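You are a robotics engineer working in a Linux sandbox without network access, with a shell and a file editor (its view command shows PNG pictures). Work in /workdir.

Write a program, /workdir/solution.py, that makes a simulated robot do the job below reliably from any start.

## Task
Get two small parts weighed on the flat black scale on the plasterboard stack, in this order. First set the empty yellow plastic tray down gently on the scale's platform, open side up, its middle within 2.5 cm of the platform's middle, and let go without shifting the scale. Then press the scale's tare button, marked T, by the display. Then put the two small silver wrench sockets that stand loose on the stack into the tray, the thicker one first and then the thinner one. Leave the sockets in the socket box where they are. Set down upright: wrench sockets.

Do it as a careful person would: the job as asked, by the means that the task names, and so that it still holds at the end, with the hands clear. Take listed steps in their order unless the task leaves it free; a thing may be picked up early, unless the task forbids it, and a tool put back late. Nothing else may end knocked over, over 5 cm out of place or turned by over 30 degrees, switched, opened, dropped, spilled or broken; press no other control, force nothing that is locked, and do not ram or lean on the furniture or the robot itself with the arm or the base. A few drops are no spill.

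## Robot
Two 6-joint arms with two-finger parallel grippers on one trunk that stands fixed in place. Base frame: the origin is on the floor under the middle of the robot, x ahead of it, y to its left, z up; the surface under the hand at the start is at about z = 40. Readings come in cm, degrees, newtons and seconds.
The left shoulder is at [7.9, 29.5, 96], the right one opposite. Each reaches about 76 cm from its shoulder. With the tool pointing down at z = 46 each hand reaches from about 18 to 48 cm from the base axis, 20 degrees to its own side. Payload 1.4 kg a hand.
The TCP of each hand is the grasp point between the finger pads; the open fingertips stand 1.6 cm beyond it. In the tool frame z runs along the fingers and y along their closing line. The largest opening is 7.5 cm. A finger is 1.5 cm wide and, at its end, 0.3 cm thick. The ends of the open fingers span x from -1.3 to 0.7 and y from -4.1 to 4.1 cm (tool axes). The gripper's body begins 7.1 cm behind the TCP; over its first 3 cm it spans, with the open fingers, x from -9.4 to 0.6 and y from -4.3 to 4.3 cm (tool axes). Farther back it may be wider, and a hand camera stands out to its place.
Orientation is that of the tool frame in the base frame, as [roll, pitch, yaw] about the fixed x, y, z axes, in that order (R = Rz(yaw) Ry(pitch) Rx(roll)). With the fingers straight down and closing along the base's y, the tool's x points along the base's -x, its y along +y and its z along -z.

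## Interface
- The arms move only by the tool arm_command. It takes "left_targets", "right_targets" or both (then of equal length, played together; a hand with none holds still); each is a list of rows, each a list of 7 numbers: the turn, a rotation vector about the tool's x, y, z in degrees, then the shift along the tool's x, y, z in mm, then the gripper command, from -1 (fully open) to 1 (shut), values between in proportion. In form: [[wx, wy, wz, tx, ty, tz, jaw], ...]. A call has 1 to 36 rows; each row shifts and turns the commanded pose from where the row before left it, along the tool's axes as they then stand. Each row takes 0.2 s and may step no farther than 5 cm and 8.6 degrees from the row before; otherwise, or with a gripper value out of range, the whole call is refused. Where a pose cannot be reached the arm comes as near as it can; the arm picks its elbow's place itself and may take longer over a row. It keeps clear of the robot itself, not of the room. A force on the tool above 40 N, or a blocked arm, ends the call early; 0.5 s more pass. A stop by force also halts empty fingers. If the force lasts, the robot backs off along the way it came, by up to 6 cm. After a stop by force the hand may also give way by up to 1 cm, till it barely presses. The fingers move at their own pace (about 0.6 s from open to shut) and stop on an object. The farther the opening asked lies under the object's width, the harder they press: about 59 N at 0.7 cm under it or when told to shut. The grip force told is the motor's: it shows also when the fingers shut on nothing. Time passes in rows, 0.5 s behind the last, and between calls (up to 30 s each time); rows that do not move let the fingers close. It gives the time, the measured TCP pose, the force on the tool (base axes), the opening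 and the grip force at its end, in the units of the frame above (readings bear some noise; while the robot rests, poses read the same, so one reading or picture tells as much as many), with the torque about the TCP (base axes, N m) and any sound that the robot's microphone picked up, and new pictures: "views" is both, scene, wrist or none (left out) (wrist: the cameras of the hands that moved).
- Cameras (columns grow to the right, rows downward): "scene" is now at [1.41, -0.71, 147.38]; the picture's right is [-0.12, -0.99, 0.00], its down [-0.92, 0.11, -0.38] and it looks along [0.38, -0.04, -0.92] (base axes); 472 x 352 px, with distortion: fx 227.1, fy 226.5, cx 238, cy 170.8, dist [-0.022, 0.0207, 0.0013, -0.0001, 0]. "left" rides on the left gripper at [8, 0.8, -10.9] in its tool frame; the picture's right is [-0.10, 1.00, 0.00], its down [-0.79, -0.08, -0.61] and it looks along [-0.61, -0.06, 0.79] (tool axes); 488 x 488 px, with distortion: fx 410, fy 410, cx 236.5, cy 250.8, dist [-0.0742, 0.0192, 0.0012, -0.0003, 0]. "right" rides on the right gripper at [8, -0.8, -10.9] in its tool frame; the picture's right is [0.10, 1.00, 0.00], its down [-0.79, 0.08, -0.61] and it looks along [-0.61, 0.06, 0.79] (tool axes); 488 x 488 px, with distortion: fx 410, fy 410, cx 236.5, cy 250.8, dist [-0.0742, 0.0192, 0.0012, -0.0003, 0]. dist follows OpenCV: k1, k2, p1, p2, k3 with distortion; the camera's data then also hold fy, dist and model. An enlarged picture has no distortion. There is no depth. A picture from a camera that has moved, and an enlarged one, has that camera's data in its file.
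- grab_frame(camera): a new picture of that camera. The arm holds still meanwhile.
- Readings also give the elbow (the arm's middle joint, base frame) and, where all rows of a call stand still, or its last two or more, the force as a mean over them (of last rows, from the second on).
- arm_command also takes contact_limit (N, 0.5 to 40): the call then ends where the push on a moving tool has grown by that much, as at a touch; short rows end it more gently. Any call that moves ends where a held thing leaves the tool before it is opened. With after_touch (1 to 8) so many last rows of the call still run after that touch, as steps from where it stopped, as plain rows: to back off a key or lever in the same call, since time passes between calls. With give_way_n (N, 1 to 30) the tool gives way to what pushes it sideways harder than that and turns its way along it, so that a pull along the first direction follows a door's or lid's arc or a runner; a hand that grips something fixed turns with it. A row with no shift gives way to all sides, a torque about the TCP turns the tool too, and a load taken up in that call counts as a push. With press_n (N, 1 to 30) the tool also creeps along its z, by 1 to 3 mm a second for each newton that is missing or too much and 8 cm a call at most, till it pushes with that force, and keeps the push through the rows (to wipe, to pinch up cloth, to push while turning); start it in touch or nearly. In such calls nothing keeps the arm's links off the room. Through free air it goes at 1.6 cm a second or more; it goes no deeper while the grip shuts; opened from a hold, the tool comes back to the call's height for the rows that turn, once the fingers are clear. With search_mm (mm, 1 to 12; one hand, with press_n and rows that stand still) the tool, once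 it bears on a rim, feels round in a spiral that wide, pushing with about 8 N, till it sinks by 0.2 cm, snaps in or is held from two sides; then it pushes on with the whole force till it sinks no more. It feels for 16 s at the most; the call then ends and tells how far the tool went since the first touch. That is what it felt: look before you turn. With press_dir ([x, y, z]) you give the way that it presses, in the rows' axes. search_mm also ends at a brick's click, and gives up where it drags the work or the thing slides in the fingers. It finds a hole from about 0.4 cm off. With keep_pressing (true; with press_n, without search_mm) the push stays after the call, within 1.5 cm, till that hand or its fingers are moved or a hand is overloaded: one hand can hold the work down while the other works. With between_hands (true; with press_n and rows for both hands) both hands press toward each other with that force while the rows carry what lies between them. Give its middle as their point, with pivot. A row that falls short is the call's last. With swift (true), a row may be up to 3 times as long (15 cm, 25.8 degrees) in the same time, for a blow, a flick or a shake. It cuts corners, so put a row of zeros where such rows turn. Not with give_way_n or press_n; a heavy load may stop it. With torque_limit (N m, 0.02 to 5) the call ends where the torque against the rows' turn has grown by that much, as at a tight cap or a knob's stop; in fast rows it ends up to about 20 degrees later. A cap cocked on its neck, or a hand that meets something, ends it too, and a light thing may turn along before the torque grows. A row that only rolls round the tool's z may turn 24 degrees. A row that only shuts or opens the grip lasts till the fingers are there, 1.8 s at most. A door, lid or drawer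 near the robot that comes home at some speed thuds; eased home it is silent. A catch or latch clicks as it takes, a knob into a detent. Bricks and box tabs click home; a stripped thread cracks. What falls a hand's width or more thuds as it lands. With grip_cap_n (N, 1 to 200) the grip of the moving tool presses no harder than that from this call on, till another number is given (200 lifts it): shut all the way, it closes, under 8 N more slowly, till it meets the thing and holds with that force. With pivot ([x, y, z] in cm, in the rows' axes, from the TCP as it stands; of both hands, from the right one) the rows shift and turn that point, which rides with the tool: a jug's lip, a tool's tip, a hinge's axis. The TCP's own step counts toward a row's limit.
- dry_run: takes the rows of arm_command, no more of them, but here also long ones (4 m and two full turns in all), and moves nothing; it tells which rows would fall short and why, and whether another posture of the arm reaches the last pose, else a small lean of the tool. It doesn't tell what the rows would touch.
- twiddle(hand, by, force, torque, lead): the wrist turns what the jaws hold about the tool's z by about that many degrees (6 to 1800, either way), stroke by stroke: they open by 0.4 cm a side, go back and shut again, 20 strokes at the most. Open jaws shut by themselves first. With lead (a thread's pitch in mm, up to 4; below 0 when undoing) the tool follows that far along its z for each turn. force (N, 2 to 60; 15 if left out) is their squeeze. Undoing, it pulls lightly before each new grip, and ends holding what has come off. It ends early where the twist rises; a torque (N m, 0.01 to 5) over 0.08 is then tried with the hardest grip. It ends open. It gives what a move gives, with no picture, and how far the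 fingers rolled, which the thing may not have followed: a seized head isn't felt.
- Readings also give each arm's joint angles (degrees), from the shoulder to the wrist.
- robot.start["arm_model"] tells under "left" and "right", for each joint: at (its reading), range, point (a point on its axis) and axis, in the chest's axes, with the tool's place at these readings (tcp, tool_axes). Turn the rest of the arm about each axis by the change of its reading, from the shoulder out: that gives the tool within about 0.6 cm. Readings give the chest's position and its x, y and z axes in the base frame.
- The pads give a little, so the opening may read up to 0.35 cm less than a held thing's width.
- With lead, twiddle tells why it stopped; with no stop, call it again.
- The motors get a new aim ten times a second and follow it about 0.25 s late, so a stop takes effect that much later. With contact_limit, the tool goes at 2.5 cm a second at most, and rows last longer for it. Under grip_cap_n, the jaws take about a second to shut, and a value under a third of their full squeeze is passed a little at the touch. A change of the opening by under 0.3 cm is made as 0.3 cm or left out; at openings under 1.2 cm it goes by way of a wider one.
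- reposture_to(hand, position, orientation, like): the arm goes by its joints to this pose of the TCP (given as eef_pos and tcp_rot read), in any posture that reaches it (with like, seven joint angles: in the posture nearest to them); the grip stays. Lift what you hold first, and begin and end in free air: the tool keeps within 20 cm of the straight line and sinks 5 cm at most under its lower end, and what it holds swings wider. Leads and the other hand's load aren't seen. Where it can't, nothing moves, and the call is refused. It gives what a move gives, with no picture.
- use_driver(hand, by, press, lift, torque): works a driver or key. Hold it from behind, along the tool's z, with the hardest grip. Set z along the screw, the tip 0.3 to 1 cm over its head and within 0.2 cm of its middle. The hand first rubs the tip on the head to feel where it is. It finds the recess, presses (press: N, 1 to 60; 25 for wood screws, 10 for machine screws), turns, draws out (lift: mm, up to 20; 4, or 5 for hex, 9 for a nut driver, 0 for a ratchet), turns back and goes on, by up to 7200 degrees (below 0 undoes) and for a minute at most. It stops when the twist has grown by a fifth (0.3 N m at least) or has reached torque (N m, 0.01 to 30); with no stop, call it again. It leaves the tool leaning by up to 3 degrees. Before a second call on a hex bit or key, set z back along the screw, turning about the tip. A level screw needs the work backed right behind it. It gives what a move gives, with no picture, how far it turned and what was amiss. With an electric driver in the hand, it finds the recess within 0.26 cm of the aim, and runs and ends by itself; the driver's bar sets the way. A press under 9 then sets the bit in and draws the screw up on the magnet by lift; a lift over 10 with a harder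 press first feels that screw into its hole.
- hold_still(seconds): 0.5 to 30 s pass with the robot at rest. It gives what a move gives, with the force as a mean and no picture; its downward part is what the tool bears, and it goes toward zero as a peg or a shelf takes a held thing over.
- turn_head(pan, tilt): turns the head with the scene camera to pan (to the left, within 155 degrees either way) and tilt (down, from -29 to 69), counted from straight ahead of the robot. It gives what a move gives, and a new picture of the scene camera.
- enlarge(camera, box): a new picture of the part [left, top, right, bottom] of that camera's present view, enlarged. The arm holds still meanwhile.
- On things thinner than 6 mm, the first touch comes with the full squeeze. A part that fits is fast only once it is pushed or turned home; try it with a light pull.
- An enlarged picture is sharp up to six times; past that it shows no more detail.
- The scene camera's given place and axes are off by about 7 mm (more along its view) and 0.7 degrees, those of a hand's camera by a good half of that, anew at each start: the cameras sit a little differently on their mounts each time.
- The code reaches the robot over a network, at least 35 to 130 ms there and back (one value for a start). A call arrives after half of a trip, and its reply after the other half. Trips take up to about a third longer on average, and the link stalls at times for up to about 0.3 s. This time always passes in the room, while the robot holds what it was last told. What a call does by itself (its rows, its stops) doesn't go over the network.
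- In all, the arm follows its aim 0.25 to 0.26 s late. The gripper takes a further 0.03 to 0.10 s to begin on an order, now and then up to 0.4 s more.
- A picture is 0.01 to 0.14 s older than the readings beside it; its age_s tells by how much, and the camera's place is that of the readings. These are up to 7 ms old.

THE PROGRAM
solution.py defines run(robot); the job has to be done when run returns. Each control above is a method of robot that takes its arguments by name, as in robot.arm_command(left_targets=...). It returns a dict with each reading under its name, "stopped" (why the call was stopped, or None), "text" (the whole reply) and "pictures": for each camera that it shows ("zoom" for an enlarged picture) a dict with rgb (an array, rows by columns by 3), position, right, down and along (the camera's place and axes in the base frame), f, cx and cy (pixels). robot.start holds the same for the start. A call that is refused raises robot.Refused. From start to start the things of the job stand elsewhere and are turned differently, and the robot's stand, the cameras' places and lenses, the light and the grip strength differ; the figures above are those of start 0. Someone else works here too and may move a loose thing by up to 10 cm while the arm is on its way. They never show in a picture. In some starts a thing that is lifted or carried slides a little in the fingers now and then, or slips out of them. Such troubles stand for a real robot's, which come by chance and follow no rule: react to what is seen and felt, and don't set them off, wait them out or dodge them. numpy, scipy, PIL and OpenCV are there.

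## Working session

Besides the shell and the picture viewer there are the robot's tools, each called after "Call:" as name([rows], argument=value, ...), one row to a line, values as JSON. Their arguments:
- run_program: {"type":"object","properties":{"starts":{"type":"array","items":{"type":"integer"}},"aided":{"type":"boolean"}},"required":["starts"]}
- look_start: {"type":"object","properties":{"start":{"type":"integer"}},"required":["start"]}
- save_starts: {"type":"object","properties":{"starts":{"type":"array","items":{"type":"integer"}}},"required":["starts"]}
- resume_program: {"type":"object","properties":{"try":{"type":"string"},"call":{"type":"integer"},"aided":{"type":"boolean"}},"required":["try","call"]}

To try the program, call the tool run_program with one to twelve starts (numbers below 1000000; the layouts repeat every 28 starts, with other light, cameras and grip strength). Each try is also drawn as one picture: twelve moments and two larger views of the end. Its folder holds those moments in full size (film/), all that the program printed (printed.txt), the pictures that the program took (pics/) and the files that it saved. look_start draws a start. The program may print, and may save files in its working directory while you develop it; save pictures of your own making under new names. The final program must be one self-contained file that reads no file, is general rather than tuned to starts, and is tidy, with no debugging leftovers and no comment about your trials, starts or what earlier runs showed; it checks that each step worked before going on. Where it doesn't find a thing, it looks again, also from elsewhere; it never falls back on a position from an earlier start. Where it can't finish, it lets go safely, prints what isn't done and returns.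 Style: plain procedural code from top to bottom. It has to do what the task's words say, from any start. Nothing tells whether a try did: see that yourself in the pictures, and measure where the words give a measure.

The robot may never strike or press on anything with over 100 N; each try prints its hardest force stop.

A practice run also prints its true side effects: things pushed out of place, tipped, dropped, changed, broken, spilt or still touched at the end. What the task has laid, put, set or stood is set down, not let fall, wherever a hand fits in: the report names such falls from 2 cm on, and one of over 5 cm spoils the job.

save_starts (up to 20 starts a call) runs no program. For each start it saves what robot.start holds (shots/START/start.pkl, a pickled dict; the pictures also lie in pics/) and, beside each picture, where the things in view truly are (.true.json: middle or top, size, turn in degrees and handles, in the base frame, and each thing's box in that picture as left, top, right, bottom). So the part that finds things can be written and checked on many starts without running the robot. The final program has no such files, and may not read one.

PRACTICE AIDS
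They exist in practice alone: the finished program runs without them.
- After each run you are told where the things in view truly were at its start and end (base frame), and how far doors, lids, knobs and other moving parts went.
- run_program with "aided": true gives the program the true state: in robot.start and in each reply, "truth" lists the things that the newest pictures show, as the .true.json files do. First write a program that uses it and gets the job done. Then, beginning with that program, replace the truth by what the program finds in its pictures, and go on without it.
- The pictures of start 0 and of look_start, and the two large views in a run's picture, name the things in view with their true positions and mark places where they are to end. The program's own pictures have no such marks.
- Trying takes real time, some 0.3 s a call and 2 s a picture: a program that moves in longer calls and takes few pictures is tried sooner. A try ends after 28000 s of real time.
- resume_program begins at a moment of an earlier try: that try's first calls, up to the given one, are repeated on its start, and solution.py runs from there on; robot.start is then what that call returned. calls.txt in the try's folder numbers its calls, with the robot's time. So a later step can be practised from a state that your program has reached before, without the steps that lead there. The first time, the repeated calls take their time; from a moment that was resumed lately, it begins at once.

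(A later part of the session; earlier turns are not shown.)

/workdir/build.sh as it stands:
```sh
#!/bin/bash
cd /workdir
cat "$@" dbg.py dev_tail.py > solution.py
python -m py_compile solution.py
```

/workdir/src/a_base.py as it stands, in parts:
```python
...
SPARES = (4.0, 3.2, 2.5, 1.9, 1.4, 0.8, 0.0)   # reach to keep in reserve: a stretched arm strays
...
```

```bash
cd /workdir && cat src/c_tray.py
```

```text
# ---------------------------------------------------------------- getting ready

def get_ready(robot):
    start = robot.start
    bot = {"robot": robot, "readings": start, "head offset": 0.0, "tared": False}
    for hand in SIDE:
        model, view = start["arm_model"][hand], view_of(start["pictures"][hand])
        arm = bot[hand] = {key: np.array(model[key], float)[JOINTS] for key in ("axis", "point", "at", "range")}
        arm["chest"] = np.array(start["chest position"], float)
        arm["shoulder"] = arm["chest"] + arm["point"][0]
        arm["tool"] = np.array(model["tcp"], float), Rotation.from_matrix(np.transpose(model["tool_axes"])).as_matrix()
        arm["low"], arm["high"] = arm["range"].T + np.outer([1, -1], [3, 1.0, 24, 3, 3, 3])
        arm["command"], arm["opening"], arm["error"] = arm["at"], FULL_OPENING, ORIGIN
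        arm["view"], arm["mount"] = view, relative(read_place(bot, hand), view["place"])
    return bot


def calibrate(bot, hand):
    """Look at the fingers against several backgrounds until both stand out."""
    views = [bot[hand]["view"]]
    for x, y, height in ((24, 22, 22), (28, 27, 19), (32, 32, 20), (36, 18, 26)):
        move(bot, hand, (np.array([x, y * SIDE[hand], BOARD + height]), tool_axes(0, 0)), 3.0)
        views.append(hand_view(bot, hand))
        shift, clearness = calibrate_mount(bot, hand, views)
        if clearness > 0.55:
            break
    if clearness > 0.25:
        bot[hand]["mount"] = shifted(bot[hand]["mount"], shift)


# ---------------------------------------------------------------- the tray

def tray_goal(bot, flipped):
    """The tray's place on the platform, a little off the middle so that the button stays free."""
    return compose(bot["scale"], (TRAY_SHIFT, yaw(180 * flipped)))


def tray_sits_well(bot):
    """Whether the tray is near the platform's middle and, until the scale is tared, clear of the button."""
    place = relative(bot["scale"], bot["tray"])
    offset, corners = np.linalg.norm(place[0][:2]), outward(place, slab(TRAY_HALF, 1.0, 0.0))
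    print('tray in scale', place[0].round(2), round(heading_of(place[1][:, 0]), 1), true_tray())  # DEV
    if bot["tared"]:
        return offset < 2.35
    return offset < 2.15 and corners[:, 1].max() < BUTTON[1] - 0.9


def plan_tray(bot):
    """A hand and a pinch on one wall (in the tray's frame) with which it reaches the tray and its goal, or None."""
    options = itertools.product(("right", "left"), (0, 180, 90, 270), (0.0, 2.0, 4.0), (20, 26, 31, 36, 41))
    options = sorted(options, key=lambda option: option[3] + 3 * option[2] + 30 * (option[1] % 180 > 0))
    for spare, (hand, heading, back, lean) in itertools.product(SPARES[:-1], options):
        across = np.abs(yaw(heading).T @ np.r_[TRAY_HALF, 0])[1]
        pinch = yaw(heading) @ [-back, SIDE[hand] * (across - 0.15), TRAY_HEIGHT - 1.0], tool_axes(heading, lean)
        flipped = (bot["scale"][1] @ pinch[1])[0, 2] < 0
        places = compose(bot["tray"], pinch), compose(tray_goal(bot, flipped), pinch)
        if all(place[1][0, 2] > -0.1 and reachable(bot, hand, place, spare) for place in places):
            print('spare', spare, hand, heading, back, lean)  # DEV
            return hand, pinch, flipped
    return None


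def plan_draw(bot):
    """A hand, a place with its fingertips just inside the tray's near wall, and a free way toward the robot."""
    tray = bot["tray"]
    heading = max((0, 90, 180, 270), key=lambda angle: (tray[1] @ yaw(angle))[0, 0])
    tip = yaw(heading) @ [2.0 - np.abs(yaw(heading).T @ np.r_[TRAY_HALF, 0])[0], 0, TRAY_HEIGHT - 1.2]
    corners = outward(tray, slab(TRAY_HALF, 1.0, 0.0))
    for length, spare, hand, lean in itertools.product((10, 7, 4), SPARES, SIDE, (26, 34, 42)):
        axes, pull = tool_axes(heading, lean), tray[1] @ yaw(heading) @ [-length, 0, 0]
        hook = compose(tray, (tip - axes @ FINGERTIP, axes))
        if ((tray[0] + pull)[0] > NEAREST and beyond(bot["scale"], SCALE_MIDDLE, SCALE_HALF, corners + pull).min() > 1
                and reachable(bot, hand, hook, spare)):
            print('draw', length, spare, hand, lean)  # DEV
            return hand, hook, pull
    give_up("the tray lies out of reach")


def close_in(bot, hand, place, rough=False):
    """Go to a place near the tray, putting the hand's error right by its pictures of the tray.

    Returns the last picture, or None if the hand was stopped or the tray is not where it should be.
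    """
    before = bot[hand]["error"]
    for _ in range(3):
        if not move(bot, hand, place, 1.2):
            break
        view = hand_view(bot, hand)
        seen = follow_tray(view, bot["tray"], (3, 1.5, 4) if rough else (1.5, 0.5, 1), 0.6)
        if seen is None:
            break
        align(bot, hand, seen, bot["tray"])
        print('on tray', error_of(bot, hand))  # DEV
        if np.linalg.norm(bot[hand]["error"][0] - before[0]) > (4.5 if rough else 3.0):
            break
        if rough or np.linalg.norm(hand_place(bot, hand)[0] - place[0]) < 1.3:
            return dict(view, place=camera_place(bot, hand))
    bot[hand]["error"] = before
    return None


def reach_rim(bot, hand, target, room):
    """Lead the open fingers to a place at the tray's rim, coming down from so far back; tell whether they got there."""
    ahead = yaw(heading_of(target[1][:, 2]))
    bot[hand]["opening"] = FULL_OPENING
    move(bot, hand, overhead(target))
    return all(close_in(bot, hand, shifted(target, ahead @ [-back, 0, height]), rough=height > 5)
               for back, height in ((room + 7, 7.5), (room, 4.0), (0, 0)))


def pinch_tray(bot, hand, pinch):
    """Bring the fingers down either side of the wall, clear of the near rim, and shut them."""
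    target = compose(bot["tray"], pinch)
    if not reach_rim(bot, hand, target, 3.0 - 0.75 * np.abs(pinch[0][:2]).min()):
        return False
    if np.linalg.norm(hand_place(bot, hand)[0] - target[0]) > 0.6:
        move(bot, hand, target, 1.0)
    grip(bot, hand, 2.0)
    grip(bot, hand, 0.0, grip_cap_n=200)
    return holds_tray(bot, hand)


def holds_tray(bot, hand):
    return 0.08 < opening_of(bot, hand) < 0.9


def watch_tray(bot, hand, hold, over_scale):
    """The carried tray's place as the head sees it; over the scale also how far its free end sags."""
    wrist = hand_place(bot, hand)
    guess = compose(wrist, relative(hold, ORIGIN))
    view = head_view(bot, guess[0], 17)
    tilted = follow_tray(view, guess, (3, 0.6, 5), 0.4) if over_scale else None
    if tilted is not None:
        sag = turn([np.clip(turn_vector(tilted[1] @ guess[1].T)[0], -6, 6), 0, 0])
        guess = wrist[0] + sag @ (guess[0] - wrist[0]), sag @ guess[1]
    return follow_tray(view, guess, (3, 0.01, 0.01), 0.4) or guess


def carry_tray(bot, hand, flipped):
    """Lift the pinched tray, bring it over the platform and lower it; the head camera checks each stage."""
    hold = relative(bot["tray"], hand_place(bot, hand))
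    goal = tray_goal(bot, flipped)
    way = yielding(bot, hand, compose(goal, hold)[0])
    lifted = np.r_[bot["tray"][0][:2], PLATFORM + 2.8], bot["tray"][1]
    stops = [lifted, ((lifted[0] + goal[0] + 2.6 * UP) / 2, goal[1]), shifted(goal, 2.4 * UP),
             shifted(goal, 0.7 * way + 0.8 * UP), shifted(goal, 0.7 * way)]
    trail = []
    for index, stop in enumerate(stops):
        trail.append(read_place(bot, hand))
        arrived = move(bot, hand, compose(stop, hold), 1.2 if index < 3 else 0.6)
        if not holds_tray(bot, hand):
            return
        if not arrived:
            retrace(bot, hand, trail)
            return
        tray = watch_tray(bot, hand, hold, index > 0)
        print('tray', (tray[0] - goal[0]).round(2), turn_vector(tray[1] @ goal[1].T).round(1), opening_of(bot, hand), true_tray())  # DEV
        hold = relative(tray, hand_place(bot, hand))
    move(bot, hand, compose(goal, hold), 0.2)
    print('down', robot_truth(bot))  # DEV


def let_go(bot, hand, gap):
    """Ease the grip, open to so much more than the held width and rise straight out."""
    width = opening_of(bot, hand)
    if width < FULL_OPENING - 1:
        grip(bot, hand, width + 0.4)
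        grip(bot, hand, width + gap)
    nudge(bot, hand, 5.5 * UP, 0.8)
    park(bot, hand)


def set_tray(bot):
    """Move the tray until the head sees it sit well on the platform. If it stands too far off, slide it nearer first."""
    for _ in range(7):
        if tray_sits_well(bot):
            return
        plan = plan_tray(bot)
        if plan:
            hand, pinch, flipped = plan
            if pinch_tray(bot, hand, pinch):
                carry_tray(bot, hand, flipped)
        else:
            hand, hook, pull = plan_draw(bot)
            if reach_rim(bot, hand, hook, 0.0):
                nudge(bot, hand, pull)
        let_go(bot, hand, 2.0)
        bot[hand]["error"] = ORIGIN
        survey(bot)
    if not tray_sits_well(bot):
        give_up("the tray would not come to rest on the platform")


# ---------------------------------------------------------------- the tare button

def plan_button(bot):
    """Choose a hand and a pose with its shut fingers on the button, leaning away from the tray."""
    for spare, lean, hand in itertools.product(SPARES, (15, 21, 27, 33), SIDE):
        heading = 0 if bot["scale"][1][0, 0] > 0 else 180
        axes = tool_axes(heading, lean, -13 if heading == 0 else 13)
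        touch = compose(bot["scale"], (BUTTON + [0, 0.1, 0] - axes @ FINGERTIP, axes))
        if reachable(bot, hand, shifted(touch, -0.8 * UP), spare):
            print('button plan', spare, lean, hand)  # DEV
            return hand, touch
    give_up("the tare button lies out of reach")


def reach_button(bot, hand, touch):
    """Lead the shut fingers to just above the button by the hand's camera; tell whether they got there."""
    ahead = yaw(heading_of(touch[1][:, 2] * [1, 0, 0]))
    bot[hand]["opening"] = 0.0
    move(bot, hand, overhead(touch))
    for back, height in ((6, 7.0), (0, 3.0), (0, 1.0), (0, 0.7), (0, 0.5)):
        view = close_in(bot, hand, shifted(touch, ahead @ [-back, 0, height]), rough=height > 5)
        if view is None:
            return False
        view, light = without_tray(view), lightness(view)
        seen = seek(view, light, PANEL_SHAPE, bot["scale"], grid(span(1.2, 0.1), span(1.2, 0.1), [0]), 3, 0.5)
        seen, support = fit(view, light, PANEL_SHAPE, seen, [1, 1, 0.05, 0.01, 0.01, 0.01], (6, 4, 3), 0.04)
        if support > 0.5:
            align(bot, hand, seen, bot["scale"])
        off = hand_place(bot, hand)[0] - touch[0]
        print('button', round(support, 2), error_of(bot, hand), 'off', off.round(2))  # DEV
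        if off[2] < 1.5 and np.linalg.norm(off[:2]) < (0.3 if height > 0.5 else 0.55):
            return True
    return False


def tare(bot):
    """Press the button until the display shows zero; where it can't be read, the button's click must do."""
    clicks = 0
    for force in (3, 4, 6, 9, 12):
        hand, touch = plan_button(bot)
        if reach_button(bot, hand, touch):
            press_down(bot, hand, force, 6)
            clicks += "click" in bot["readings"]["text"]
            print('pressed', (hand_place(bot, hand)[0] - touch[0]).round(2), clicks)  # DEV
        nudge(bot, hand, 3 * UP)
        park(bot, hand)
        view = survey(bot)
        if not tray_sits_well(bot):
            set_tray(bot)
        elif shows_zero(view, bot["scale"]) or clicks > 1:
            bot["tared"] = True
            return
        bot[hand]["error"] = ORIGIN
    give_up("the display does not show zero")
```

```bash
cd /workdir && cat src/d_sockets.py dbg.py dev_tail.py summ.py; ls runs | tail -5
```

```text
# ---------------------------------------------------------------- the sockets

def clearance(bot, place, width, others):
    """The least distance from the hand, open round a socket, to the scale, the tray's walls and the other sockets."""
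    edge = np.concatenate([np.linspace(a, b, 3, endpoint=False) for a, b in zip(FINGER, FINGER[1:])])
    edge = np.r_[edge, [[-1.95, 0.5, 0.25], [-2.8, 1.0, -1.5], [0.6, 2.0, -3.7], [0.6, 2.9, -5.5]]] + [0, width / 2 + 0.6, 0]
    points = outward(place, np.r_[edge, edge * [1, -1, 1], grid([6, 8, 10], [-2.5, 0, 2.5], [-9.0])])
    things = [(beyond(bot["scale"], SCALE_MIDDLE, SCALE_HALF, points), PLATFORM - 0.5),
              (np.abs(beyond(bot["tray"], 0, TRAY_HALF - 0.15, points)) - 0.15, bot["tray"][0][2] + TRAY_HEIGHT)]
    things += [(np.linalg.norm((points - foot)[:, :2], axis=1) - SOCKET_WIDTHS[0] / 2, foot[2] + SOCKET_HEIGHT)
               for foot in others]
    return min(np.maximum(aside, points[:, 2] - top).min() for aside, top in things)


def socket_grasp(foot, heading, lean):
    axes = tool_axes(heading, lean)
    return foot + 1.9 * UP - axes @ PAD, axes


def plan_socket(bot, foot, width, others):
    """Choose a hand, its place at the socket, a spot in the tray and how far the hand swings on the way."""
    spots = outward(bot["tray"], grid(span(4.0, 0.5), span(6.0, 0.5), [TRAY_FLOOR]))
    spots = [spot for spot in spots if all(np.linalg.norm(spot - other) > 4.0 for other in others)]
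    headings = sorted(range(-90, 91, 15), key=abs)
    margins = [(0.4, spare) for spare in SPARES if spare > 1] + list(itertools.product((0.15, -0.3), SPARES))
    for (room, spare), hand, lean in itertools.product(margins, SIDE, (18, 24, 30, 36)):
        grasps = ((heading, socket_grasp(foot, heading, lean)) for heading in headings)
        heading, grasp = next(((heading, grasp) for heading, grasp in grasps if clearance(bot, grasp, width, others) > room
                               and reachable(bot, hand, grasp, spare)), (None, None))
        spots.sort(key=lambda spot: np.linalg.norm(spot - bot[hand]["shoulder"]))
        for last in () if grasp is None else (0, -15 * SIDE[hand], -30 * SIDE[hand]):
            spot = next((spot for spot in spots if clearance(bot, socket_grasp(spot, last, lean), width, others) > room + 0.3), None)
            if spot is not None and reachable(bot, hand, socket_grasp(spot, last, lean), spare):
                print('socket plan', spare, room, hand, lean, heading, inward(bot["tray"], spot).round(1), last)  # DEV
                return hand, grasp, spot, last - heading
    give_up("a socket lies out of reach")


def see_socket(bot, hand, guess, width, reach):
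    corners = outward(guess, grid([-1, 1], [-1, 1], [0]) * (reach + 1.5) + SOCKET_HEIGHT / 2 * UP)
    return follow_socket(hand_view(bot, hand, corners), guess, width, reach)


def holds_socket(bot, hand, width):
    return abs(opening_of(bot, hand) - width) < 0.45


def take_socket(bot, hand, foot, width, grasp):
    """Lead the fingers down either side of the socket by the hand's camera and shut them."""
    socket = foot, np.eye(3)
    bot[hand]["opening"] = width + 1.2
    upright = socket_grasp(foot, heading_of(grasp[1][:, 2]), 18)
    stops = [shifted(upright, -13 * upright[1][:, 2])] + [shifted(grasp, height * UP) for height in (6.0, 3.0, 2.6)]
    move(bot, hand, overhead(upright))
    for stop, reach in zip(stops, (4.0, 2.0, 1.0, 0.6)):
        seen = move(bot, hand, stop, 1.2) and see_socket(bot, hand, socket, width, reach)
        if not seen:
            return False
        shift = outward(seen, 1.9 * UP) - outward(socket, 1.9 * UP)
        if np.linalg.norm(shift) > reach + 0.8:
            return False
        align(bot, hand, shifted(socket, shift), socket)
        print('socket', shift.round(2), error_of(bot, hand), 'off', (hand_place(bot, hand)[0] - grasp[0]).round(2))  # DEV
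        if reach < 1.5 and np.linalg.norm((hand_place(bot, hand)[0] - grasp[0])[:2]) < 0.25:
            break
    if not move(bot, hand, grasp, 0.6):
        return False
    seen = see_socket(bot, hand, socket, width, 0.6)  # DEV
    print('at socket', seen and (outward(seen, 1.9 * UP) - outward(socket, 1.9 * UP)).round(2), (hand_place(bot, hand)[0] - grasp[0]).round(2))  # DEV
    grip(bot, hand, 0.0, grip_cap_n=200)
    return holds_socket(bot, hand, width)


def carry_socket(bot, hand, foot, width, spot, swing):
    """Lift the socket over the tray's rim and stand it on the spot; the hand's camera checks each stage."""
    hold = relative((foot, np.eye(3)), hand_place(bot, hand))
    above = bot["tray"][0][2] + TRAY_HEIGHT + 1.8
    last = spot + yielding(bot, hand, spot)
    stops = [(np.r_[foot[:2], above], np.eye(3)), (np.r_[last[:2], above], yaw(swing)), (last, yaw(swing))]
    trail = []
    for index, stop in enumerate(stops):
        trail.append(read_place(bot, hand))
        arrived = close_in(bot, hand, compose(stop, hold)) if index == 1 else move(bot, hand, compose(stop, hold), 0.7)
        if not holds_socket(bot, hand, width):
            return
        if not arrived:
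            retrace(bot, hand, trail)
            return
        print('held', compose(hand_place(bot, hand), relative(hold, ORIGIN))[0].round(2), opening_of(bot, hand), robot_truth(bot) and true_sockets())  # DEV
    move(bot, hand, compose((spot, yaw(swing)), hold), 0.25)
    print('down', spot.round(2), robot_truth(bot), true_sockets())  # DEV


def load_tray(bot):
    """Stand the sockets in the tray one after the other, each time going by what the head sees there."""
    for _ in range(10):
        survey(bot)
        set_tray(bot)
        inside = sockets_in_tray(bot)
        missing = SOCKET_WIDTHS[len(inside):]
        if not missing:
            return
        loose = loose_sockets(bot, len(missing))
        if len(loose) < len(missing):
            give_up("a socket was not found standing on the stack")
        foot, width = loose[0][0], missing[0]
        hand, grasp, spot, swing = plan_socket(bot, foot, width, [other[0] for other in inside + loose[1:]])
        taken = take_socket(bot, hand, foot, width, grasp)
        if taken:
            carry_socket(bot, hand, foot, width, spot, swing)
        let_go(bot, hand, 1.1)
        if not taken:
            bot[hand]["error"] = ORIGIN
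    give_up("the sockets would not stay in the tray")


# ---------------------------------------------------------------- the job

def look_round(bot):
    for hand in SIDE:
        calibrate(bot, hand)
        park(bot, hand)
    find_scale(bot)
    survey(bot)


def clear_off(bot):
    """Set down whatever a hand still holds, and take both hands away."""
    for hand in SIDE:
        try:
            if bot[hand]["opening"] == 0 and opening_of(bot, hand) > 0.08:
                press_down(bot, hand, 2, 20)
            let_go(bot, hand, 1.1)
        except bot["robot"].Refused as refusal:
            print("The %s hand could not be taken away: %s" % (hand, refusal))


def run(robot):
    bot = get_ready(robot)
    steps = [(look_round, "finding the scale and the tray"), (set_tray, "setting the tray on the scale"),
             (tare, "pressing the tare button"), (load_tray, "putting both sockets into the tray")]
    for index, (step, _) in enumerate(steps):
        try:
            step(bot)
        except (Stuck, robot.Refused) as trouble:
            clear_off(bot)
            print("Stopped: %s. Not done: %s." % (trouble, ", ".join(name for _, name in steps[index:])))
            return
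    print("Done: the tray stands on the tared scale with both sockets in it.")
# appended in development only: overlays of every fit
import os
OVER=[]
_fit=fit
def fit(view,image,shape,place,spread,reaches,least):
    p,s=_fit(view,image,shape,place,spread,reaches,least)
    im=np.clip((view['rgb'][:,:,::-1]/255.)**.7*255,0,255).astype(np.uint8).copy()
    for pl,col in ((place,(255,200,0)),(p,(0,0,255))):
        for q in outline(view,shape,pl,6.0)[1]: cv2.circle(im,tuple(np.int32(np.round(q))),1,col,-1)
    cv2.putText(im,'%d c%d s=%.2f'%(len(OVER),len(globals().get('_CALLS',[])),s),(3,18),0,0.6,(0,255,0),2)
    OVER.append(im)
    return p,s


# ---- development wrapper
import pickle, traceback, time, builtins
_OUT = open('out.txt', 'w')
np.set_printoptions(suppress=True, linewidth=200)
_CALLS, _NOTES = [], []
def print(*a):
    builtins.print('[%d]' % len(_CALLS), *a, file=_OUT, flush=True)
def _fmt(v): return np.round(v, 2).tolist()
class _Proxy:
    def __init__(s, r): s._r = r; s.start = r.start; s.Refused = r.Refused
    def __getattr__(s, name):
        def call(**k):
            r = getattr(s._r, name)(**k)
            _CALLS.append((name, k, r))
            if name == 'arm_command':
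                h = 'left' if 'left_targets' in k else 'right'
                _MOVES.append(dict(call=len(_CALLS), hand=h, rows=k[h + '_targets'], options={a: b for a, b in k.items() if 'targets' not in a}, read={a: b for a, b in r.items() if a not in ('pictures', 'truth')}))
                extra = [l for l in r['text'].split('\n') if not l.startswith(('left_', 'right_', 'time', 'chest', 'head', 'truth')) and 'allow a turn' not in l]
                builtins.print('   .%d' % len(_CALLS), r['time'], h[0], len(k[h + '_targets']), {a: (b if a != 'press_dir' else '') for a, b in k.items() if 'targets' not in a} or '', r[h + '_eef_pos'], 'F', r[h + '_force'], 'w', r[h + '_grip_width'], r[h + '_gripper_force'], r['stopped'] or '', extra or '', file=_OUT, flush=True)
            return r
        return call
_hand_view, _head_view = hand_view, head_view
_VIEWS = []
def hand_view(bot, hand, points=None):
    v = _hand_view(bot, hand, points)
    _VIEWS.append(dict(v, rgb=v['rgb'].astype(np.uint8), cam=hand, call=len(_CALLS), tool=hand_place(bot, hand), error=bot[hand]['error'], points=points, opening=opening_of(bot, hand), truth=_CALLS[-1][2].get('truth')))
    return v
def head_view(bot, middle, half):
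    v = _head_view(bot, middle, half)
    _VIEWS.append(dict(v, rgb=v['rgb'].astype(np.uint8), cam='scene', call=len(_CALLS), middle=middle, half=half, truth=_CALLS[-1][2].get('truth')))
    return v
def _things(name):
    for c in _CALLS[::-1]:
        f = [t for t in c[2].get('truth') or [] if t['name'] == name and 'centre' in t]
        if f: return f
    return []
def true_tray():
    return ['TRUE'] + [(t['centre'], t['yaw'], t['foot_top_z']) for t in _things('tees tray')]
def true_sockets():
    return ['TRUE'] + [(t['size'][0], t['centre'], t.get('foot_top_z')) for t in _things('wrench socket')]
def robot_truth(bot):
    if bot['robot'].start.get('truth'): bot['robot'].grab_frame(camera='scene')
    return true_tray()
def error_of(bot, hand):
    return 'err', bot[hand]['error'][0].round(2).tolist(), turn_vector(bot[hand]['error'][1]).round(1).tolist()
def true_button():
    return [t.get('now') for t in _things('mixing scale tare button')]
_move = move
def move(bot, hand, place, speed=2.5):
    ok = _move(bot, hand, place, speed)
    d = relative(place, hand_place(bot, hand))
    builtins.print('        miss', (hand_place(bot, hand)[0] - place[0]).round(2), turn_vector(d[1]).round(1), file=_OUT)
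    return ok
_MOVES, _BOT = [], []
_get_ready = get_ready
def get_ready(robot):
    _BOT.append(_get_ready(robot))
    return _BOT[0]
_run = run
def run(robot):
    try:
        _run(_Proxy(robot))
    except Exception:
        builtins.print(traceback.format_exc()[-600:]); print(traceback.format_exc())
    pickle.dump(_VIEWS, open('views.pkl', 'wb'))
    pickle.dump((_MOVES, {a: b for a, b in robot.start.items() if a != 'pictures'}), open('moves.pkl', 'wb'))
    os.makedirs('over', exist_ok=True)
    for i, im in enumerate(OVER):
        cv2.imwrite('over_%03d.jpg' % i, im)
import sys,glob,re
for d in sorted(glob.glob('runs/%s_start*'%sys.argv[1]),key=lambda s:int(s.split('start')[1])):
    t=open(d+'/out.txt').read(); L=t.split('\n'); out=[]
    for i,l in enumerate(L):
        if 'socket plan' in l: out.append('plan '+' '.join(l.split('socket plan')[1].split()))
        elif 'tray in scale' in l: x='T'+''.join(re.findall(r'\[[^\]]*\]',l)[1:2]).replace(' 0.  ]',']').replace('  ',' '); out+=[x] if not out or out[-1][0]!='T' else []
        elif re.match(r'\[\d+\] down',l):
            m=[x for x in L[:i] if x.startswith('        miss')][-1]; out.append('down z%+.2f'%float(re.findall(r'-?\d+\.\d*',m)[2]))
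        elif 'pressed' in l: out.append('press')
        elif l.startswith('   .') and re.search(r'left the|slip|stopp|force|blocked|thud|short|Force|FORCE',l.split(' w ')[-1]): out.append('!!'+l.split()[0]+' '+l.split(' w ')[-1][:110])
        elif 'Done' in l or 'Stuck' in l or 'Error' in l or 'Not done' in l or 'Stopped' in l: out.append(l[:100])
    print(d[9:],' | '.join(out))
026_start15
026_start43
026_start66
026_start80
027_start80
```

```bash
cd /workdir && python - <<'E'
import re
p='src/d_sockets.py'; s=open(p).read()
s=s.replace("margins = [(0.4, spare) for spare in SPARES if spare > 1] + list(itertools.product((0.15, -0.3), SPARES))",
"margins = [(0.4, spare) for spare in SPARES if 1 < spare < 3] + list(itertools.product((0.15, -0.3), SPARES[2:]))")
open(p,'w').write(s)
E
./build.sh src/a_base.py src/b_find.py src/c_tray.py src/d_sockets.py && cat t_plan.py && timeout 500 python t_plan.py 2>&1 | tail -40
```

```text
from t_reach import *
import time
bot=mkbot()
for sx,sy,a,b in ((54,3.2,(52,19),(37.8,20)),(54,3.2,(53,21.5),(40.1,28.7)),(49,-1.8,(53.4,14.2),(41.9,16.6)),(49,3.2,(54.2,21.4),(40,20)),(44,3.2,(46.4,19.2),(35.6,21.1))):
  for e in ([0,0,0],[1.2,-0.8,0]):
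    bot['scale']=np.array([sx,sy,41.8])+e,yaw(2); bot['tray']=tray_goal(bot,False)
    A,B=np.r_[a,40]+e,np.r_[b,40]+e
    t=time.time(); print(sx,sy,e); plan_button(bot); h,g,spot,sw=plan_socket(bot,A,2.6,[B]); plan_socket(bot,B,2.3,[spot]); print('   t',round(time.time()-t,1))
54 3.2 [0, 0, 0]
button plan 4.0 27 left
socket plan 2.5 0.4 left 36 0 [-3.5  5.5  0.4] 0
socket plan 1.4 0.15 left 36 0 [-4.   1.5  0.4] 0
   t 1.8
54 3.2 [1.2, -0.8, 0]
button plan 3.2 27 left
socket plan 1.9 0.4 left 36 -15 [-3.5  5.5  0.4] 0
socket plan 0.8 0.15 left 36 0 [-4.   1.5  0.4] 0
   t 2.6
49 -1.8 [0, 0, 0]
button plan 4.0 21 left
socket plan 1.4 0.4 left 36 -15 [-3.5  5.5  0.4] 0
socket plan 2.5 0.4 left 36 0 [0.5 5.  0.4] -30
   t 1.1
49 -1.8 [1.2, -0.8, 0]
button plan 4.0 27 left
socket plan 0.0 0.15 left 36 0 [-4.   6.   0.4] 0
socket plan 1.4 0.4 left 36 0 [-0.   5.5  0.4] -15
   t 3.8
49 3.2 [0, 0, 0]
button plan 4.0 15 left
socket plan 1.9 0.4 left 36 0 [-3.5  5.5  0.4] 0
socket plan 2.5 0.4 left 24 0 [-4.   1.5  0.4] 0
   t 0.6
49 3.2 [1.2, -0.8, 0]
button plan 4.0 21 left
socket plan 0.8 0.15 left 36 0 [-4.   6.   0.4] 0
socket plan 2.5 0.4 left 30 0 [-3.5  1.5  0.4] 0
   t 2.7
44 3.2 [0, 0, 0]
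button plan 4.0 15 left
socket plan 2.5 0.4 left 18 0 [-4.   5.5  0.4] 0
socket plan 2.5 0.4 left 18 0 [-4.   1.   0.4] 0
   t 0.0
44 3.2 [1.2, -0.8, 0]
button plan 4.0 15 left
socket plan 2.5 0.4 left 18 0 [-4.   5.5  0.4] 0
socket plan 2.5 0.4 left 18 0 [-4.   1.   0.4] 0
   t 0.0
```

Call:
run_program(starts=[122,130,136,127,138,112,113,114,115,116], aided=false)

```text
start 122: the program ran to its end; ended at 168 s after 101 calls; force stops 0; side effects: none; picture: runs/028_start122/film.png
truly, at the start (base frame, cm): tees tray middle [58.7, -26.8, 42.2], turned -178.0 degrees; mixing scale pan top [54.1, 3.2, 41.8], turned -178.0 degrees; mixing scale tare button middle [48.3, 13.4, 41.9], slid to -0.0 (shut 0.0, open 0.2); wrench socket middle [52.0, 19.0, 41.3], turned 180.0 degrees; tees tray top [58.7, -26.8, 40.3], turned -178.0 degrees; wrench socket middle [37.8, 20.0, 41.3], turned 58.0 degrees; mixing scale middle [54.0, 5.0, 40.9], turned -178.0 degrees; battery pack middle [58.4, -57.9, 43.8], turned -176.0 degrees; grey wire offcut middle [57.9, 37.7, 40.7]; twin and earth drum middle [49.2, 49.0, 45.5], turned -150.0 degrees
truly, at the end (base frame, cm): tees tray middle [53.2, 1.7, 44.0], turned -178.0 degrees; mixing scale pan top [54.1, 3.2, 41.8], turned -178.0 degrees; mixing scale tare button middle [48.3, 13.4, 41.9], slid to -0.0 (shut 0.0, open 0.2); wrench socket middle [49.1, 7.0, 43.5], turned 179.0 degrees; tees tray top [53.2, 1.7, 42.1], turned -178.0 degrees; wrench socket middle [50.0, 2.5, 43.5], turned 58.0 degrees; twin and earth drum middle [49.2, 49.0, 45.5], turned -150.0 degrees; battery pack middle [58.4, -57.9, 43.8], turned -176.0 degrees; grey wire offcut middle [57.9, 37.7, 40.7]
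truly, parts that move: mixing scale tare button slides from 0 (shut) to 2 (open) mm: -0 at the start, -0 to 2 on the way, -0 at the end; angle grinder switch slides from 0 (shut) to 12 (open) mm: 0 at the start, 0 to 0 on the way, 0 at the end; black tool case lid turns from 0 (shut) to 105 (open) degrees: -0 at the start, -0 to -0 on the way, -0 at the end

start 130: the program ran to its end; ended at 191 s after 114 calls; force stops 0; side effects: none; picture: runs/028_start130/film.png
truly, at the start (base frame, cm): tees tray middle [54.1, -19.8, 42.2], turned -178.0 degrees; mixing scale pan top [54.1, 3.2, 41.8], turned -178.0 degrees; mixing scale tare button middle [48.3, 13.4, 41.9], slid to -0.0 (shut 0.0, open 0.2); wrench socket middle [47.8, 19.3, 41.3], turned -21.0 degrees; tees tray top [54.1, -19.8, 40.3], turned -178.0 degrees; wrench socket middle [39.4, 21.5, 41.3], turned -110.0 degrees; mixing scale middle [54.0, 5.0, 40.9], turned -178.0 degrees; battery pack middle [58.4, -57.9, 43.8], turned -176.0 degrees; grey wire offcut middle [57.9, 37.7, 40.7]; twin and earth drum middle [49.2, 49.0, 45.5], turned -150.0 degrees
truly, at the end (base frame, cm): tees tray middle [52.1, 2.1, 44.0], turned 178.0 degrees; mixing scale pan top [54.1, 3.2, 41.8], turned -178.0 degrees; mixing scale tare button middle [48.3, 13.4, 41.9], slid to -0.0 (shut 0.0, open 0.2); wrench socket middle [50.3, 6.2, 43.5], turned -71.0 degrees; tees tray top [52.1, 2.1, 42.1], turned 178.0 degrees; wrench socket middle [51.4, 0.2, 43.5], turned -108.0 degrees; twin and earth drum middle [49.2, 49.0, 45.5], turned -150.0 degrees; battery pack middle [58.4, -57.9, 43.8], turned -176.0 degrees; grey wire offcut middle [57.9, 37.7, 40.7]
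truly, parts that move: mixing scale tare button slides from 0 (shut) to 2 (open) mm: -0 at the start, -0 to 2 on the way, -0 at the end; angle grinder switch slides from 0 (shut) to 12 (open) mm: 0 at the start, 0 to 0 on the way, 0 at the end; bare grinder spindle turns from 0 (shut) to 360 (open) degrees: -0 at the start, -0 to -0 on the way, -0 at the end; black tool case lid turns from 0 (shut) to 105 (open) degrees: -0 at the start, -0 to -0 on the way, -0 at the end; black tool case handle turns from 0 (shut) to 90 (open) degrees: -0 at the start, -0 to -0 on the way, -0 at the end

start 136: the program ran to its end; ended at 170 s after 101 calls; force stops 0; side effects: none; picture: runs/028_start136/film.png
truly, at the start (base frame, cm): tees tray middle [48.7, -23.6, 42.2], turned -178.0 degrees; mixing scale pan top [54.1, 3.2, 41.8], turned -178.0 degrees; mixing scale tare button middle [48.3, 13.4, 41.9], slid to -0.0 (shut 0.0, open 0.2); wrench socket middle [53.0, 21.5, 41.3], turned 99.0 degrees; tees tray top [48.7, -23.6, 40.3], turned -178.0 degrees; wrench socket middle [40.1, 28.7, 41.3], turned 47.0 degrees; mixing scale middle [54.0, 5.0, 40.9], turned -178.0 degrees; grey wire offcut middle [57.9, 37.7, 40.7]; twin and earth drum middle [49.2, 49.0, 45.5], turned -150.0 degrees
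truly, at the end (base frame, cm): tees tray middle [53.8, 1.7, 44.0], turned -179.0 degrees; mixing scale pan top [54.0, 3.2, 41.8], turned -178.0 degrees; mixing scale tare button middle [48.3, 13.4, 41.9], slid to -0.0 (shut 0.0, open 0.2); wrench socket middle [50.1, 7.2, 43.5], turned 110.0 degrees; tees tray top [53.8, 1.7, 42.1], turned -179.0 degrees; wrench socket middle [50.7, 2.3, 43.5], turned 45.0 degrees; twin and earth drum middle [49.2, 49.0, 45.5], turned -150.0 degrees; battery pack middle [58.4, -57.9, 43.8], turned -176.0 degrees; grey wire offcut middle [57.9, 37.7, 40.7]
truly, parts that move: mixing scale tare button slides from 0 (shut) to 2 (open) mm: -0 at the start, -0 to 2 on the way, -0 at the end; angle grinder switch slides from 0 (shut) to 12 (open) mm: 0 at the start, 0 to 0 on the way, 0 at the end; bare grinder spindle turns from 0 (shut) to 360 (open) degrees: -0 at the start, -0 to -0 on the way, -0 at the end; black tool case lid turns from 0 (shut) to 105 (open) degrees: -0 at the start, -0 to -0 on the way, -0 at the end; black tool case handle turns from 0 (shut) to 90 (open) degrees: -0 at the start, -0 to -0 on the way, -0 at the end

start 127: the program ran to its end; ended at 164 s after 105 calls; force stops 0; side effects: none; picture: runs/028_start127/film.png
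truly, at the start (base frame, cm): tees tray middle [55.7, -30.9, 42.2], turned -178.0 degrees; mixing scale pan top [49.0, -1.8, 41.8], turned -178.0 degrees; mixing scale tare button middle [43.3, 8.4, 41.9], slid to -0.0 (shut 0.0, open 0.2); wrench socket middle [53.4, 14.2, 41.3], turned -164.0 degrees; tees tray top [55.7, -30.9, 40.3], turned -178.0 degrees; wrench socket middle [41.9, 16.6, 41.3], turned 154.0 degrees; battery pack middle [53.4, -62.9, 43.8], turned -176.0 degrees; mixing scale middle [49.0, 0.0, 40.9], turned -178.0 degrees; grey wire offcut middle [52.9, 32.7, 40.7]; twin and earth drum middle [44.2, 44.0, 45.5], turned -150.0 degrees
truly, at the end (base frame, cm): tees tray middle [48.4, -3.4, 44.0], turned -178.0 degrees; mixing scale pan top [49.0, -1.8, 41.8], turned -178.0 degrees; mixing scale tare button middle [43.3, 8.4, 41.9], slid to -0.0 (shut 0.0, open 0.2); wrench socket middle [44.8, 1.9, 43.5], turned -147.0 degrees; tees tray top [48.4, -3.4, 42.1], turned -178.0 degrees; wrench socket middle [49.2, 2.2, 43.5], turned 142.0 degrees; twin and earth drum middle [44.2, 44.0, 45.5], turned -150.0 degrees; grey wire offcut middle [52.9, 32.7, 40.7]; battery pack middle [53.4, -62.9, 43.8], turned -176.0 degrees
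truly, parts that move: mixing scale tare button slides from 0 (shut) to 2 (open) mm: -0 at the start, -0 to 2 on the way, -0 at the end; angle grinder switch slides from 0 (shut) to 12 (open) mm: 0 at the start, 0 to 0 on the way, 0 at the end; black tool case lid turns from 0 (shut) to 105 (open) degrees: -0 at the start, -0 to -0 on the way, -0 at the end; black tool case handle turns from 0 (shut) to 90 (open) degrees: -0 at the start, -0 to -0 on the way, -0 at the end

start 138: the program ran to its end; ended at 160 s after 110 calls; force stops 0; side effects: none; picture: runs/028_start138/film.png
truly, at the start (base frame, cm): tees tray middle [47.3, -30.5, 42.2], turned -178.0 degrees; mixing scale pan top [49.0, 3.2, 41.8], turned -178.0 degrees; mixing scale tare button middle [43.3, 13.4, 41.9], slid to -0.0 (shut 0.0, open 0.2); wrench socket middle [54.2, 21.4, 41.3], turned -159.0 degrees; tees tray top [47.3, -30.5, 40.3], turned -178.0 degrees; wrench socket middle [36.1, 27.0, 41.3], turned 46.0 degrees; mixing scale middle [49.0, 5.0, 40.9], turned -178.0 degrees; grey wire offcut middle [52.9, 37.7, 40.7]; twin and earth drum middle [44.2, 49.0, 45.5], turned -150.0 degrees
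truly, at the end (base frame, cm): tees tray middle [48.1, 1.7, 44.0], turned -179.0 degrees; mixing scale pan top [49.0, 3.2, 41.8], turned -178.0 degrees; mixing scale tare button middle [43.3, 13.4, 41.9], slid to -0.0 (shut 0.0, open 0.2); wrench socket middle [44.0, 7.0, 43.5], turned -160.0 degrees; tees tray top [48.1, 1.7, 42.1], turned -179.0 degrees; wrench socket middle [44.0, 2.4, 43.5], turned 46.0 degrees; twin and earth drum middle [44.2, 49.0, 45.5], turned -150.0 degrees; battery pack middle [53.4, -57.9, 43.8], turned -176.0 degrees; grey wire offcut middle [52.9, 37.7, 40.7]
truly, parts that move: mixing scale tare button slides from 0 (shut) to 2 (open) mm: -0 at the start, -0 to 2 on the way, -0 at the end; bare grinder spindle turns from 0 (shut) to 360 (open) degrees: -0 at the start, -0 to -0 on the way, -0 at the end; black tool case lid turns from 0 (shut) to 105 (open) degrees: -0 at the start, -0 to -0 on the way, -0 at the end; black tool case handle turns from 0 (shut) to 90 (open) degrees: -0 at the start, -0 to -0 on the way, -0 at the end

start 112: the program ran to its end; ended at 154 s after 99 calls; force stops 0; side effects: none; picture: runs/028_start112/film.png
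truly, at the start (base frame, cm): tees tray middle [51.5, -28.3, 42.2], turned -178.0 degrees; mixing scale pan top [49.0, 3.2, 41.8], turned -178.0 degrees; mixing scale tare button middle [43.3, 13.4, 41.9], slid to -0.0 (shut 0.0, open 0.2); wrench socket middle [44.6, 21.2, 41.3], turned -104.0 degrees; tees tray top [51.5, -28.3, 40.3], turned -178.0 degrees; wrench socket middle [33.1, 24.5, 41.3], turned 109.0 degrees; battery pack middle [53.4, -57.9, 43.8], turned -176.0 degrees; mixing scale middle [49.0, 5.0, 40.9], turned -178.0 degrees; grey wire offcut middle [52.9, 37.7, 40.7]; angle grinder middle [69.3, -56.3, 46.0], turned -176.0 degrees; angle grinder switch middle [71.8, -56.6, 46.8], slid to 0.0 (shut 0.0, open 1.2); twin and earth drum middle [44.2, 49.0, 45.5], turned -150.0 degrees
truly, at the end (base frame, cm): tees tray middle [48.9, 1.4, 44.0], turned -178.0 degrees; mixing scale pan top [49.0, 3.2, 41.8], turned -178.0 degrees; mixing scale tare button middle [43.3, 13.4, 41.9], slid to -0.0 (shut 0.0, open 0.2); wrench socket middle [44.5, 7.1, 43.5], turned -106.0 degrees; tees tray top [48.9, 1.4, 42.1], turned -178.0 degrees; wrench socket middle [45.5, 2.3, 43.5], turned 105.0 degrees; twin and earth drum middle [44.2, 49.0, 45.5], turned -150.0 degrees; battery pack middle [53.4, -57.9, 43.8], turned -176.0 degrees; grey wire offcut middle [52.9, 37.7, 40.7]
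truly, parts that move: mixing scale tare button slides from 0 (shut) to 2 (open) mm: -0 at the start, -0 to 2 on the way, -0 at the end; angle grinder switch slides from 0 (shut) to 12 (open) mm: 0 at the start, 0 to 0 on the way, 0 at the end; bare grinder spindle turns from 0 (shut) to 360 (open) degrees: -0 at the start, -0 to -0 on the way, -0 at the end; black tool case lid turns from 0 (shut) to 105 (open) degrees: -0 at the start, -0 to -0 on the way, -0 at the end

start 113: the program ran to its end; ended at 156 s after 105 calls; force stops 0; side effects: none; picture: runs/028_start113/film.png
truly, at the start (base frame, cm): tees tray middle [51.7, -17.8, 42.2], turned -178.0 degrees; mixing scale pan top [49.1, 8.2, 41.8], turned -178.0 degrees; mixing scale tare button middle [43.3, 18.4, 41.9], slid to -0.0 (shut 0.0, open 0.2); wrench socket middle [43.8, 24.4, 41.3], turned 157.0 degrees; tees tray top [51.7, -17.8, 40.3], turned -178.0 degrees; wrench socket middle [34.3, 23.5, 41.3], turned -162.0 degrees; mixing scale middle [49.0, 10.0, 40.9], turned -178.0 degrees; grey wire offcut middle [52.9, 42.7, 40.7]
truly, at the end (base frame, cm): tees tray middle [49.0, 7.1, 44.0], turned -179.0 degrees; mixing scale pan top [49.1, 8.2, 41.8], turned -178.0 degrees; mixing scale tare button middle [43.3, 18.4, 41.9], slid to -0.0 (shut 0.0, open 0.2); wrench socket middle [44.5, 12.6, 43.5], turned 157.0 degrees; tees tray top [49.0, 7.1, 42.1], turned -179.0 degrees; wrench socket middle [45.0, 7.9, 43.5], turned -163.0 degrees; twin and earth drum middle [44.2, 54.0, 45.5], turned -150.0 degrees; battery pack middle [53.4, -52.9, 43.8], turned -176.0 degrees; grey wire offcut middle [52.9, 42.7, 40.7]
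truly, parts that move: mixing scale tare button slides from 0 (shut) to 2 (open) mm: -0 at the start, -0 to 1.9 on the way, -0 at the end; angle grinder switch slides from 0 (shut) to 12 (open) mm: 0 at the start, 0 to 0 on the way, 0 at the end; bare grinder spindle turns from 0 (shut) to 360 (open) degrees: -0 at the start, -0 to -0 on the way, -0 at the end; black tool case lid turns from 0 (shut) to 105 (open) degrees: -0 at the start, -0 to -0 on the way, -0 at the end

start 114: the program ran to its end; ended at 176 s after 116 calls; force stops 0; side effects: none; picture: runs/028_start114/film.png
truly, at the start (base frame, cm): tees tray middle [48.7, -23.5, 42.2], turned -178.0 degrees; mixing scale pan top [44.1, 3.2, 41.8], turned -178.0 degrees; mixing scale tare button middle [38.3, 13.4, 41.9], slid to -0.0 (shut 0.0, open 0.2); wrench socket middle [42.0, 19.0, 41.3], turned 180.0 degrees; tees tray top [48.7, -23.5, 40.3], turned -178.0 degrees; wrench socket middle [28.8, 29.6, 41.3], turned 46.0 degrees; mixing scale middle [44.0, 5.0, 40.9], turned -178.0 degrees; grey wire offcut middle [47.9, 37.7, 40.7]; twin and earth drum middle [39.2, 49.0, 45.5], turned -150.0 degrees
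truly, at the end (base frame, cm): tees tray middle [44.0, 1.9, 44.0], turned -179.0 degrees; mixing scale pan top [44.1, 3.2, 41.8], turned -178.0 degrees; mixing scale tare button middle [38.3, 13.4, 41.9], slid to -0.0 (shut 0.0, open 0.2); wrench socket middle [39.5, 7.4, 43.5], turned -180.0 degrees; tees tray top [44.0, 1.9, 42.1], turned -179.0 degrees; wrench socket middle [39.8, 2.6, 43.5], turned 45.0 degrees; twin and earth drum middle [39.2, 49.0, 45.5], turned -150.0 degrees; battery pack middle [48.4, -57.9, 43.8], turned -176.0 degrees; grey wire offcut middle [47.9, 37.7, 40.7]
truly, parts that move: mixing scale tare button slides from 0 (shut) to 2 (open) mm: -0 at the start, -0 to 2 on the way, -0 at the end; bare grinder spindle turns from 0 (shut) to 360 (open) degrees: -0 at the start, -0 to -0 on the way, -0 at the end; black tool case lid turns from 0 (shut) to 105 (open) degrees: -0 at the start, -0 to -0 on the way, -0 at the end

start 115: the program ran to its end; ended at 165 s after 107 calls; force stops 0; side effects: none; picture: runs/028_start115/film.png
truly, at the start (base frame, cm): tees tray middle [46.9, -25.3, 42.2], turned -178.0 degrees; mixing scale pan top [44.0, 3.2, 41.8], turned -178.0 degrees; mixing scale tare button middle [38.3, 13.4, 41.9], slid to -0.0 (shut 0.0, open 0.2); wrench socket middle [42.0, 19.0, 41.3], turned -180.0 degrees; tees tray top [46.9, -25.3, 40.3], turned -178.0 degrees; wrench socket middle [30.5, 28.7, 41.3], turned 170.0 degrees; mixing scale middle [44.0, 5.0, 40.9], turned -178.0 degrees; grey wire offcut middle [47.9, 37.7, 40.7]; twin and earth drum middle [39.2, 49.0, 45.5], turned -150.0 degrees
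truly, at the end (base frame, cm): tees tray middle [43.5, 1.7, 44.0], turned -179.0 degrees; mixing scale pan top [44.0, 3.2, 41.8], turned -178.0 degrees; mixing scale tare button middle [38.3, 13.4, 41.9], slid to -0.0 (shut 0.0, open 0.2); wrench socket middle [38.7, 7.3, 43.5], turned -180.0 degrees; tees tray top [43.5, 1.7, 42.1], turned -179.0 degrees; wrench socket middle [42.9, 7.6, 43.5], turned 169.0 degrees; twin and earth drum middle [39.2, 49.0, 45.5], turned -150.0 degrees; grey wire offcut middle [47.9, 37.7, 40.7]; battery pack middle [48.4, -57.9, 43.8], turned -176.0 degrees
truly, parts that move: mixing scale tare button slides from 0 (shut) to 2 (open) mm: -0 at the start, -0 to 2 on the way, -0 at the end; bare grinder spindle turns from 0 (shut) to 360 (open) degrees: -0 at the start, -0 to -0 on the way, -0 at the end; black tool case lid turns from 0 (shut) to 105 (open) degrees: -0 at the start, -0 to -0 on the way, -0 at the end; black tool case handle turns from 0 (shut) to 90 (open) degrees: -0 at the start, -0 to -0 on the way, -0 at the end

start 116: the program ran to its end; ended at 159 s after 110 calls; force stops 0; side effects: none; picture: runs/028_start116/film.png
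truly, at the start (base frame, cm): tees tray middle [49.9, -19.2, 42.2], turned -178.0 degrees; mixing scale pan top [44.1, 3.2, 41.8], turned -178.0 degrees; mixing scale tare button middle [38.3, 13.4, 41.9], slid to -0.0 (shut 0.0, open 0.2); wrench socket middle [44.2, 21.4, 41.3], turned 57.0 degrees; tees tray top [49.9, -19.2, 40.3], turned -178.0 degrees; wrench socket middle [28.9, 21.5, 41.3], turned 101.0 degrees; mixing scale middle [44.0, 5.0, 40.9], turned -178.0 degrees; grey wire offcut middle [47.9, 37.7, 40.7]; twin and earth drum middle [39.2, 49.0, 45.5], turned -150.0 degrees
truly, at the end (base frame, cm): tees tray middle [44.3, 2.1, 44.0], turned -178.0 degrees; mixing scale pan top [44.1, 3.2, 41.8], turned -178.0 degrees; mixing scale tare button middle [38.3, 13.4, 41.9], slid to -0.0 (shut 0.0, open 0.2); wrench socket middle [40.1, 7.3, 43.5], turned 57.0 degrees; tees tray top [44.3, 2.1, 42.1], turned -178.0 degrees; wrench socket middle [40.2, 2.7, 43.5], turned 103.0 degrees; twin and earth drum middle [39.2, 49.0, 45.5], turned -150.0 degrees; grey wire offcut middle [47.9, 37.7, 40.7]; battery pack middle [48.4, -57.9, 43.8], turned -176.0 degrees
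truly, parts that move: mixing scale tare button slides from 0 (shut) to 2 (open) mm: -0 at the start, -0 to 2 on the way, -0 at the end; bare grinder spindle turns from 0 (shut) to 360 (open) degrees: -0 at the start, -0 to -0 on the way, -0 at the end; black tool case lid turns from 0 (shut) to 105 (open) degrees: -0 at the start, -0 to -0 on the way, -0 at the end; black tool case handle turns from 0 (shut) to 90 (open) degrees: -0 at the start, -0 to -0 on the way, -0 at the end
```

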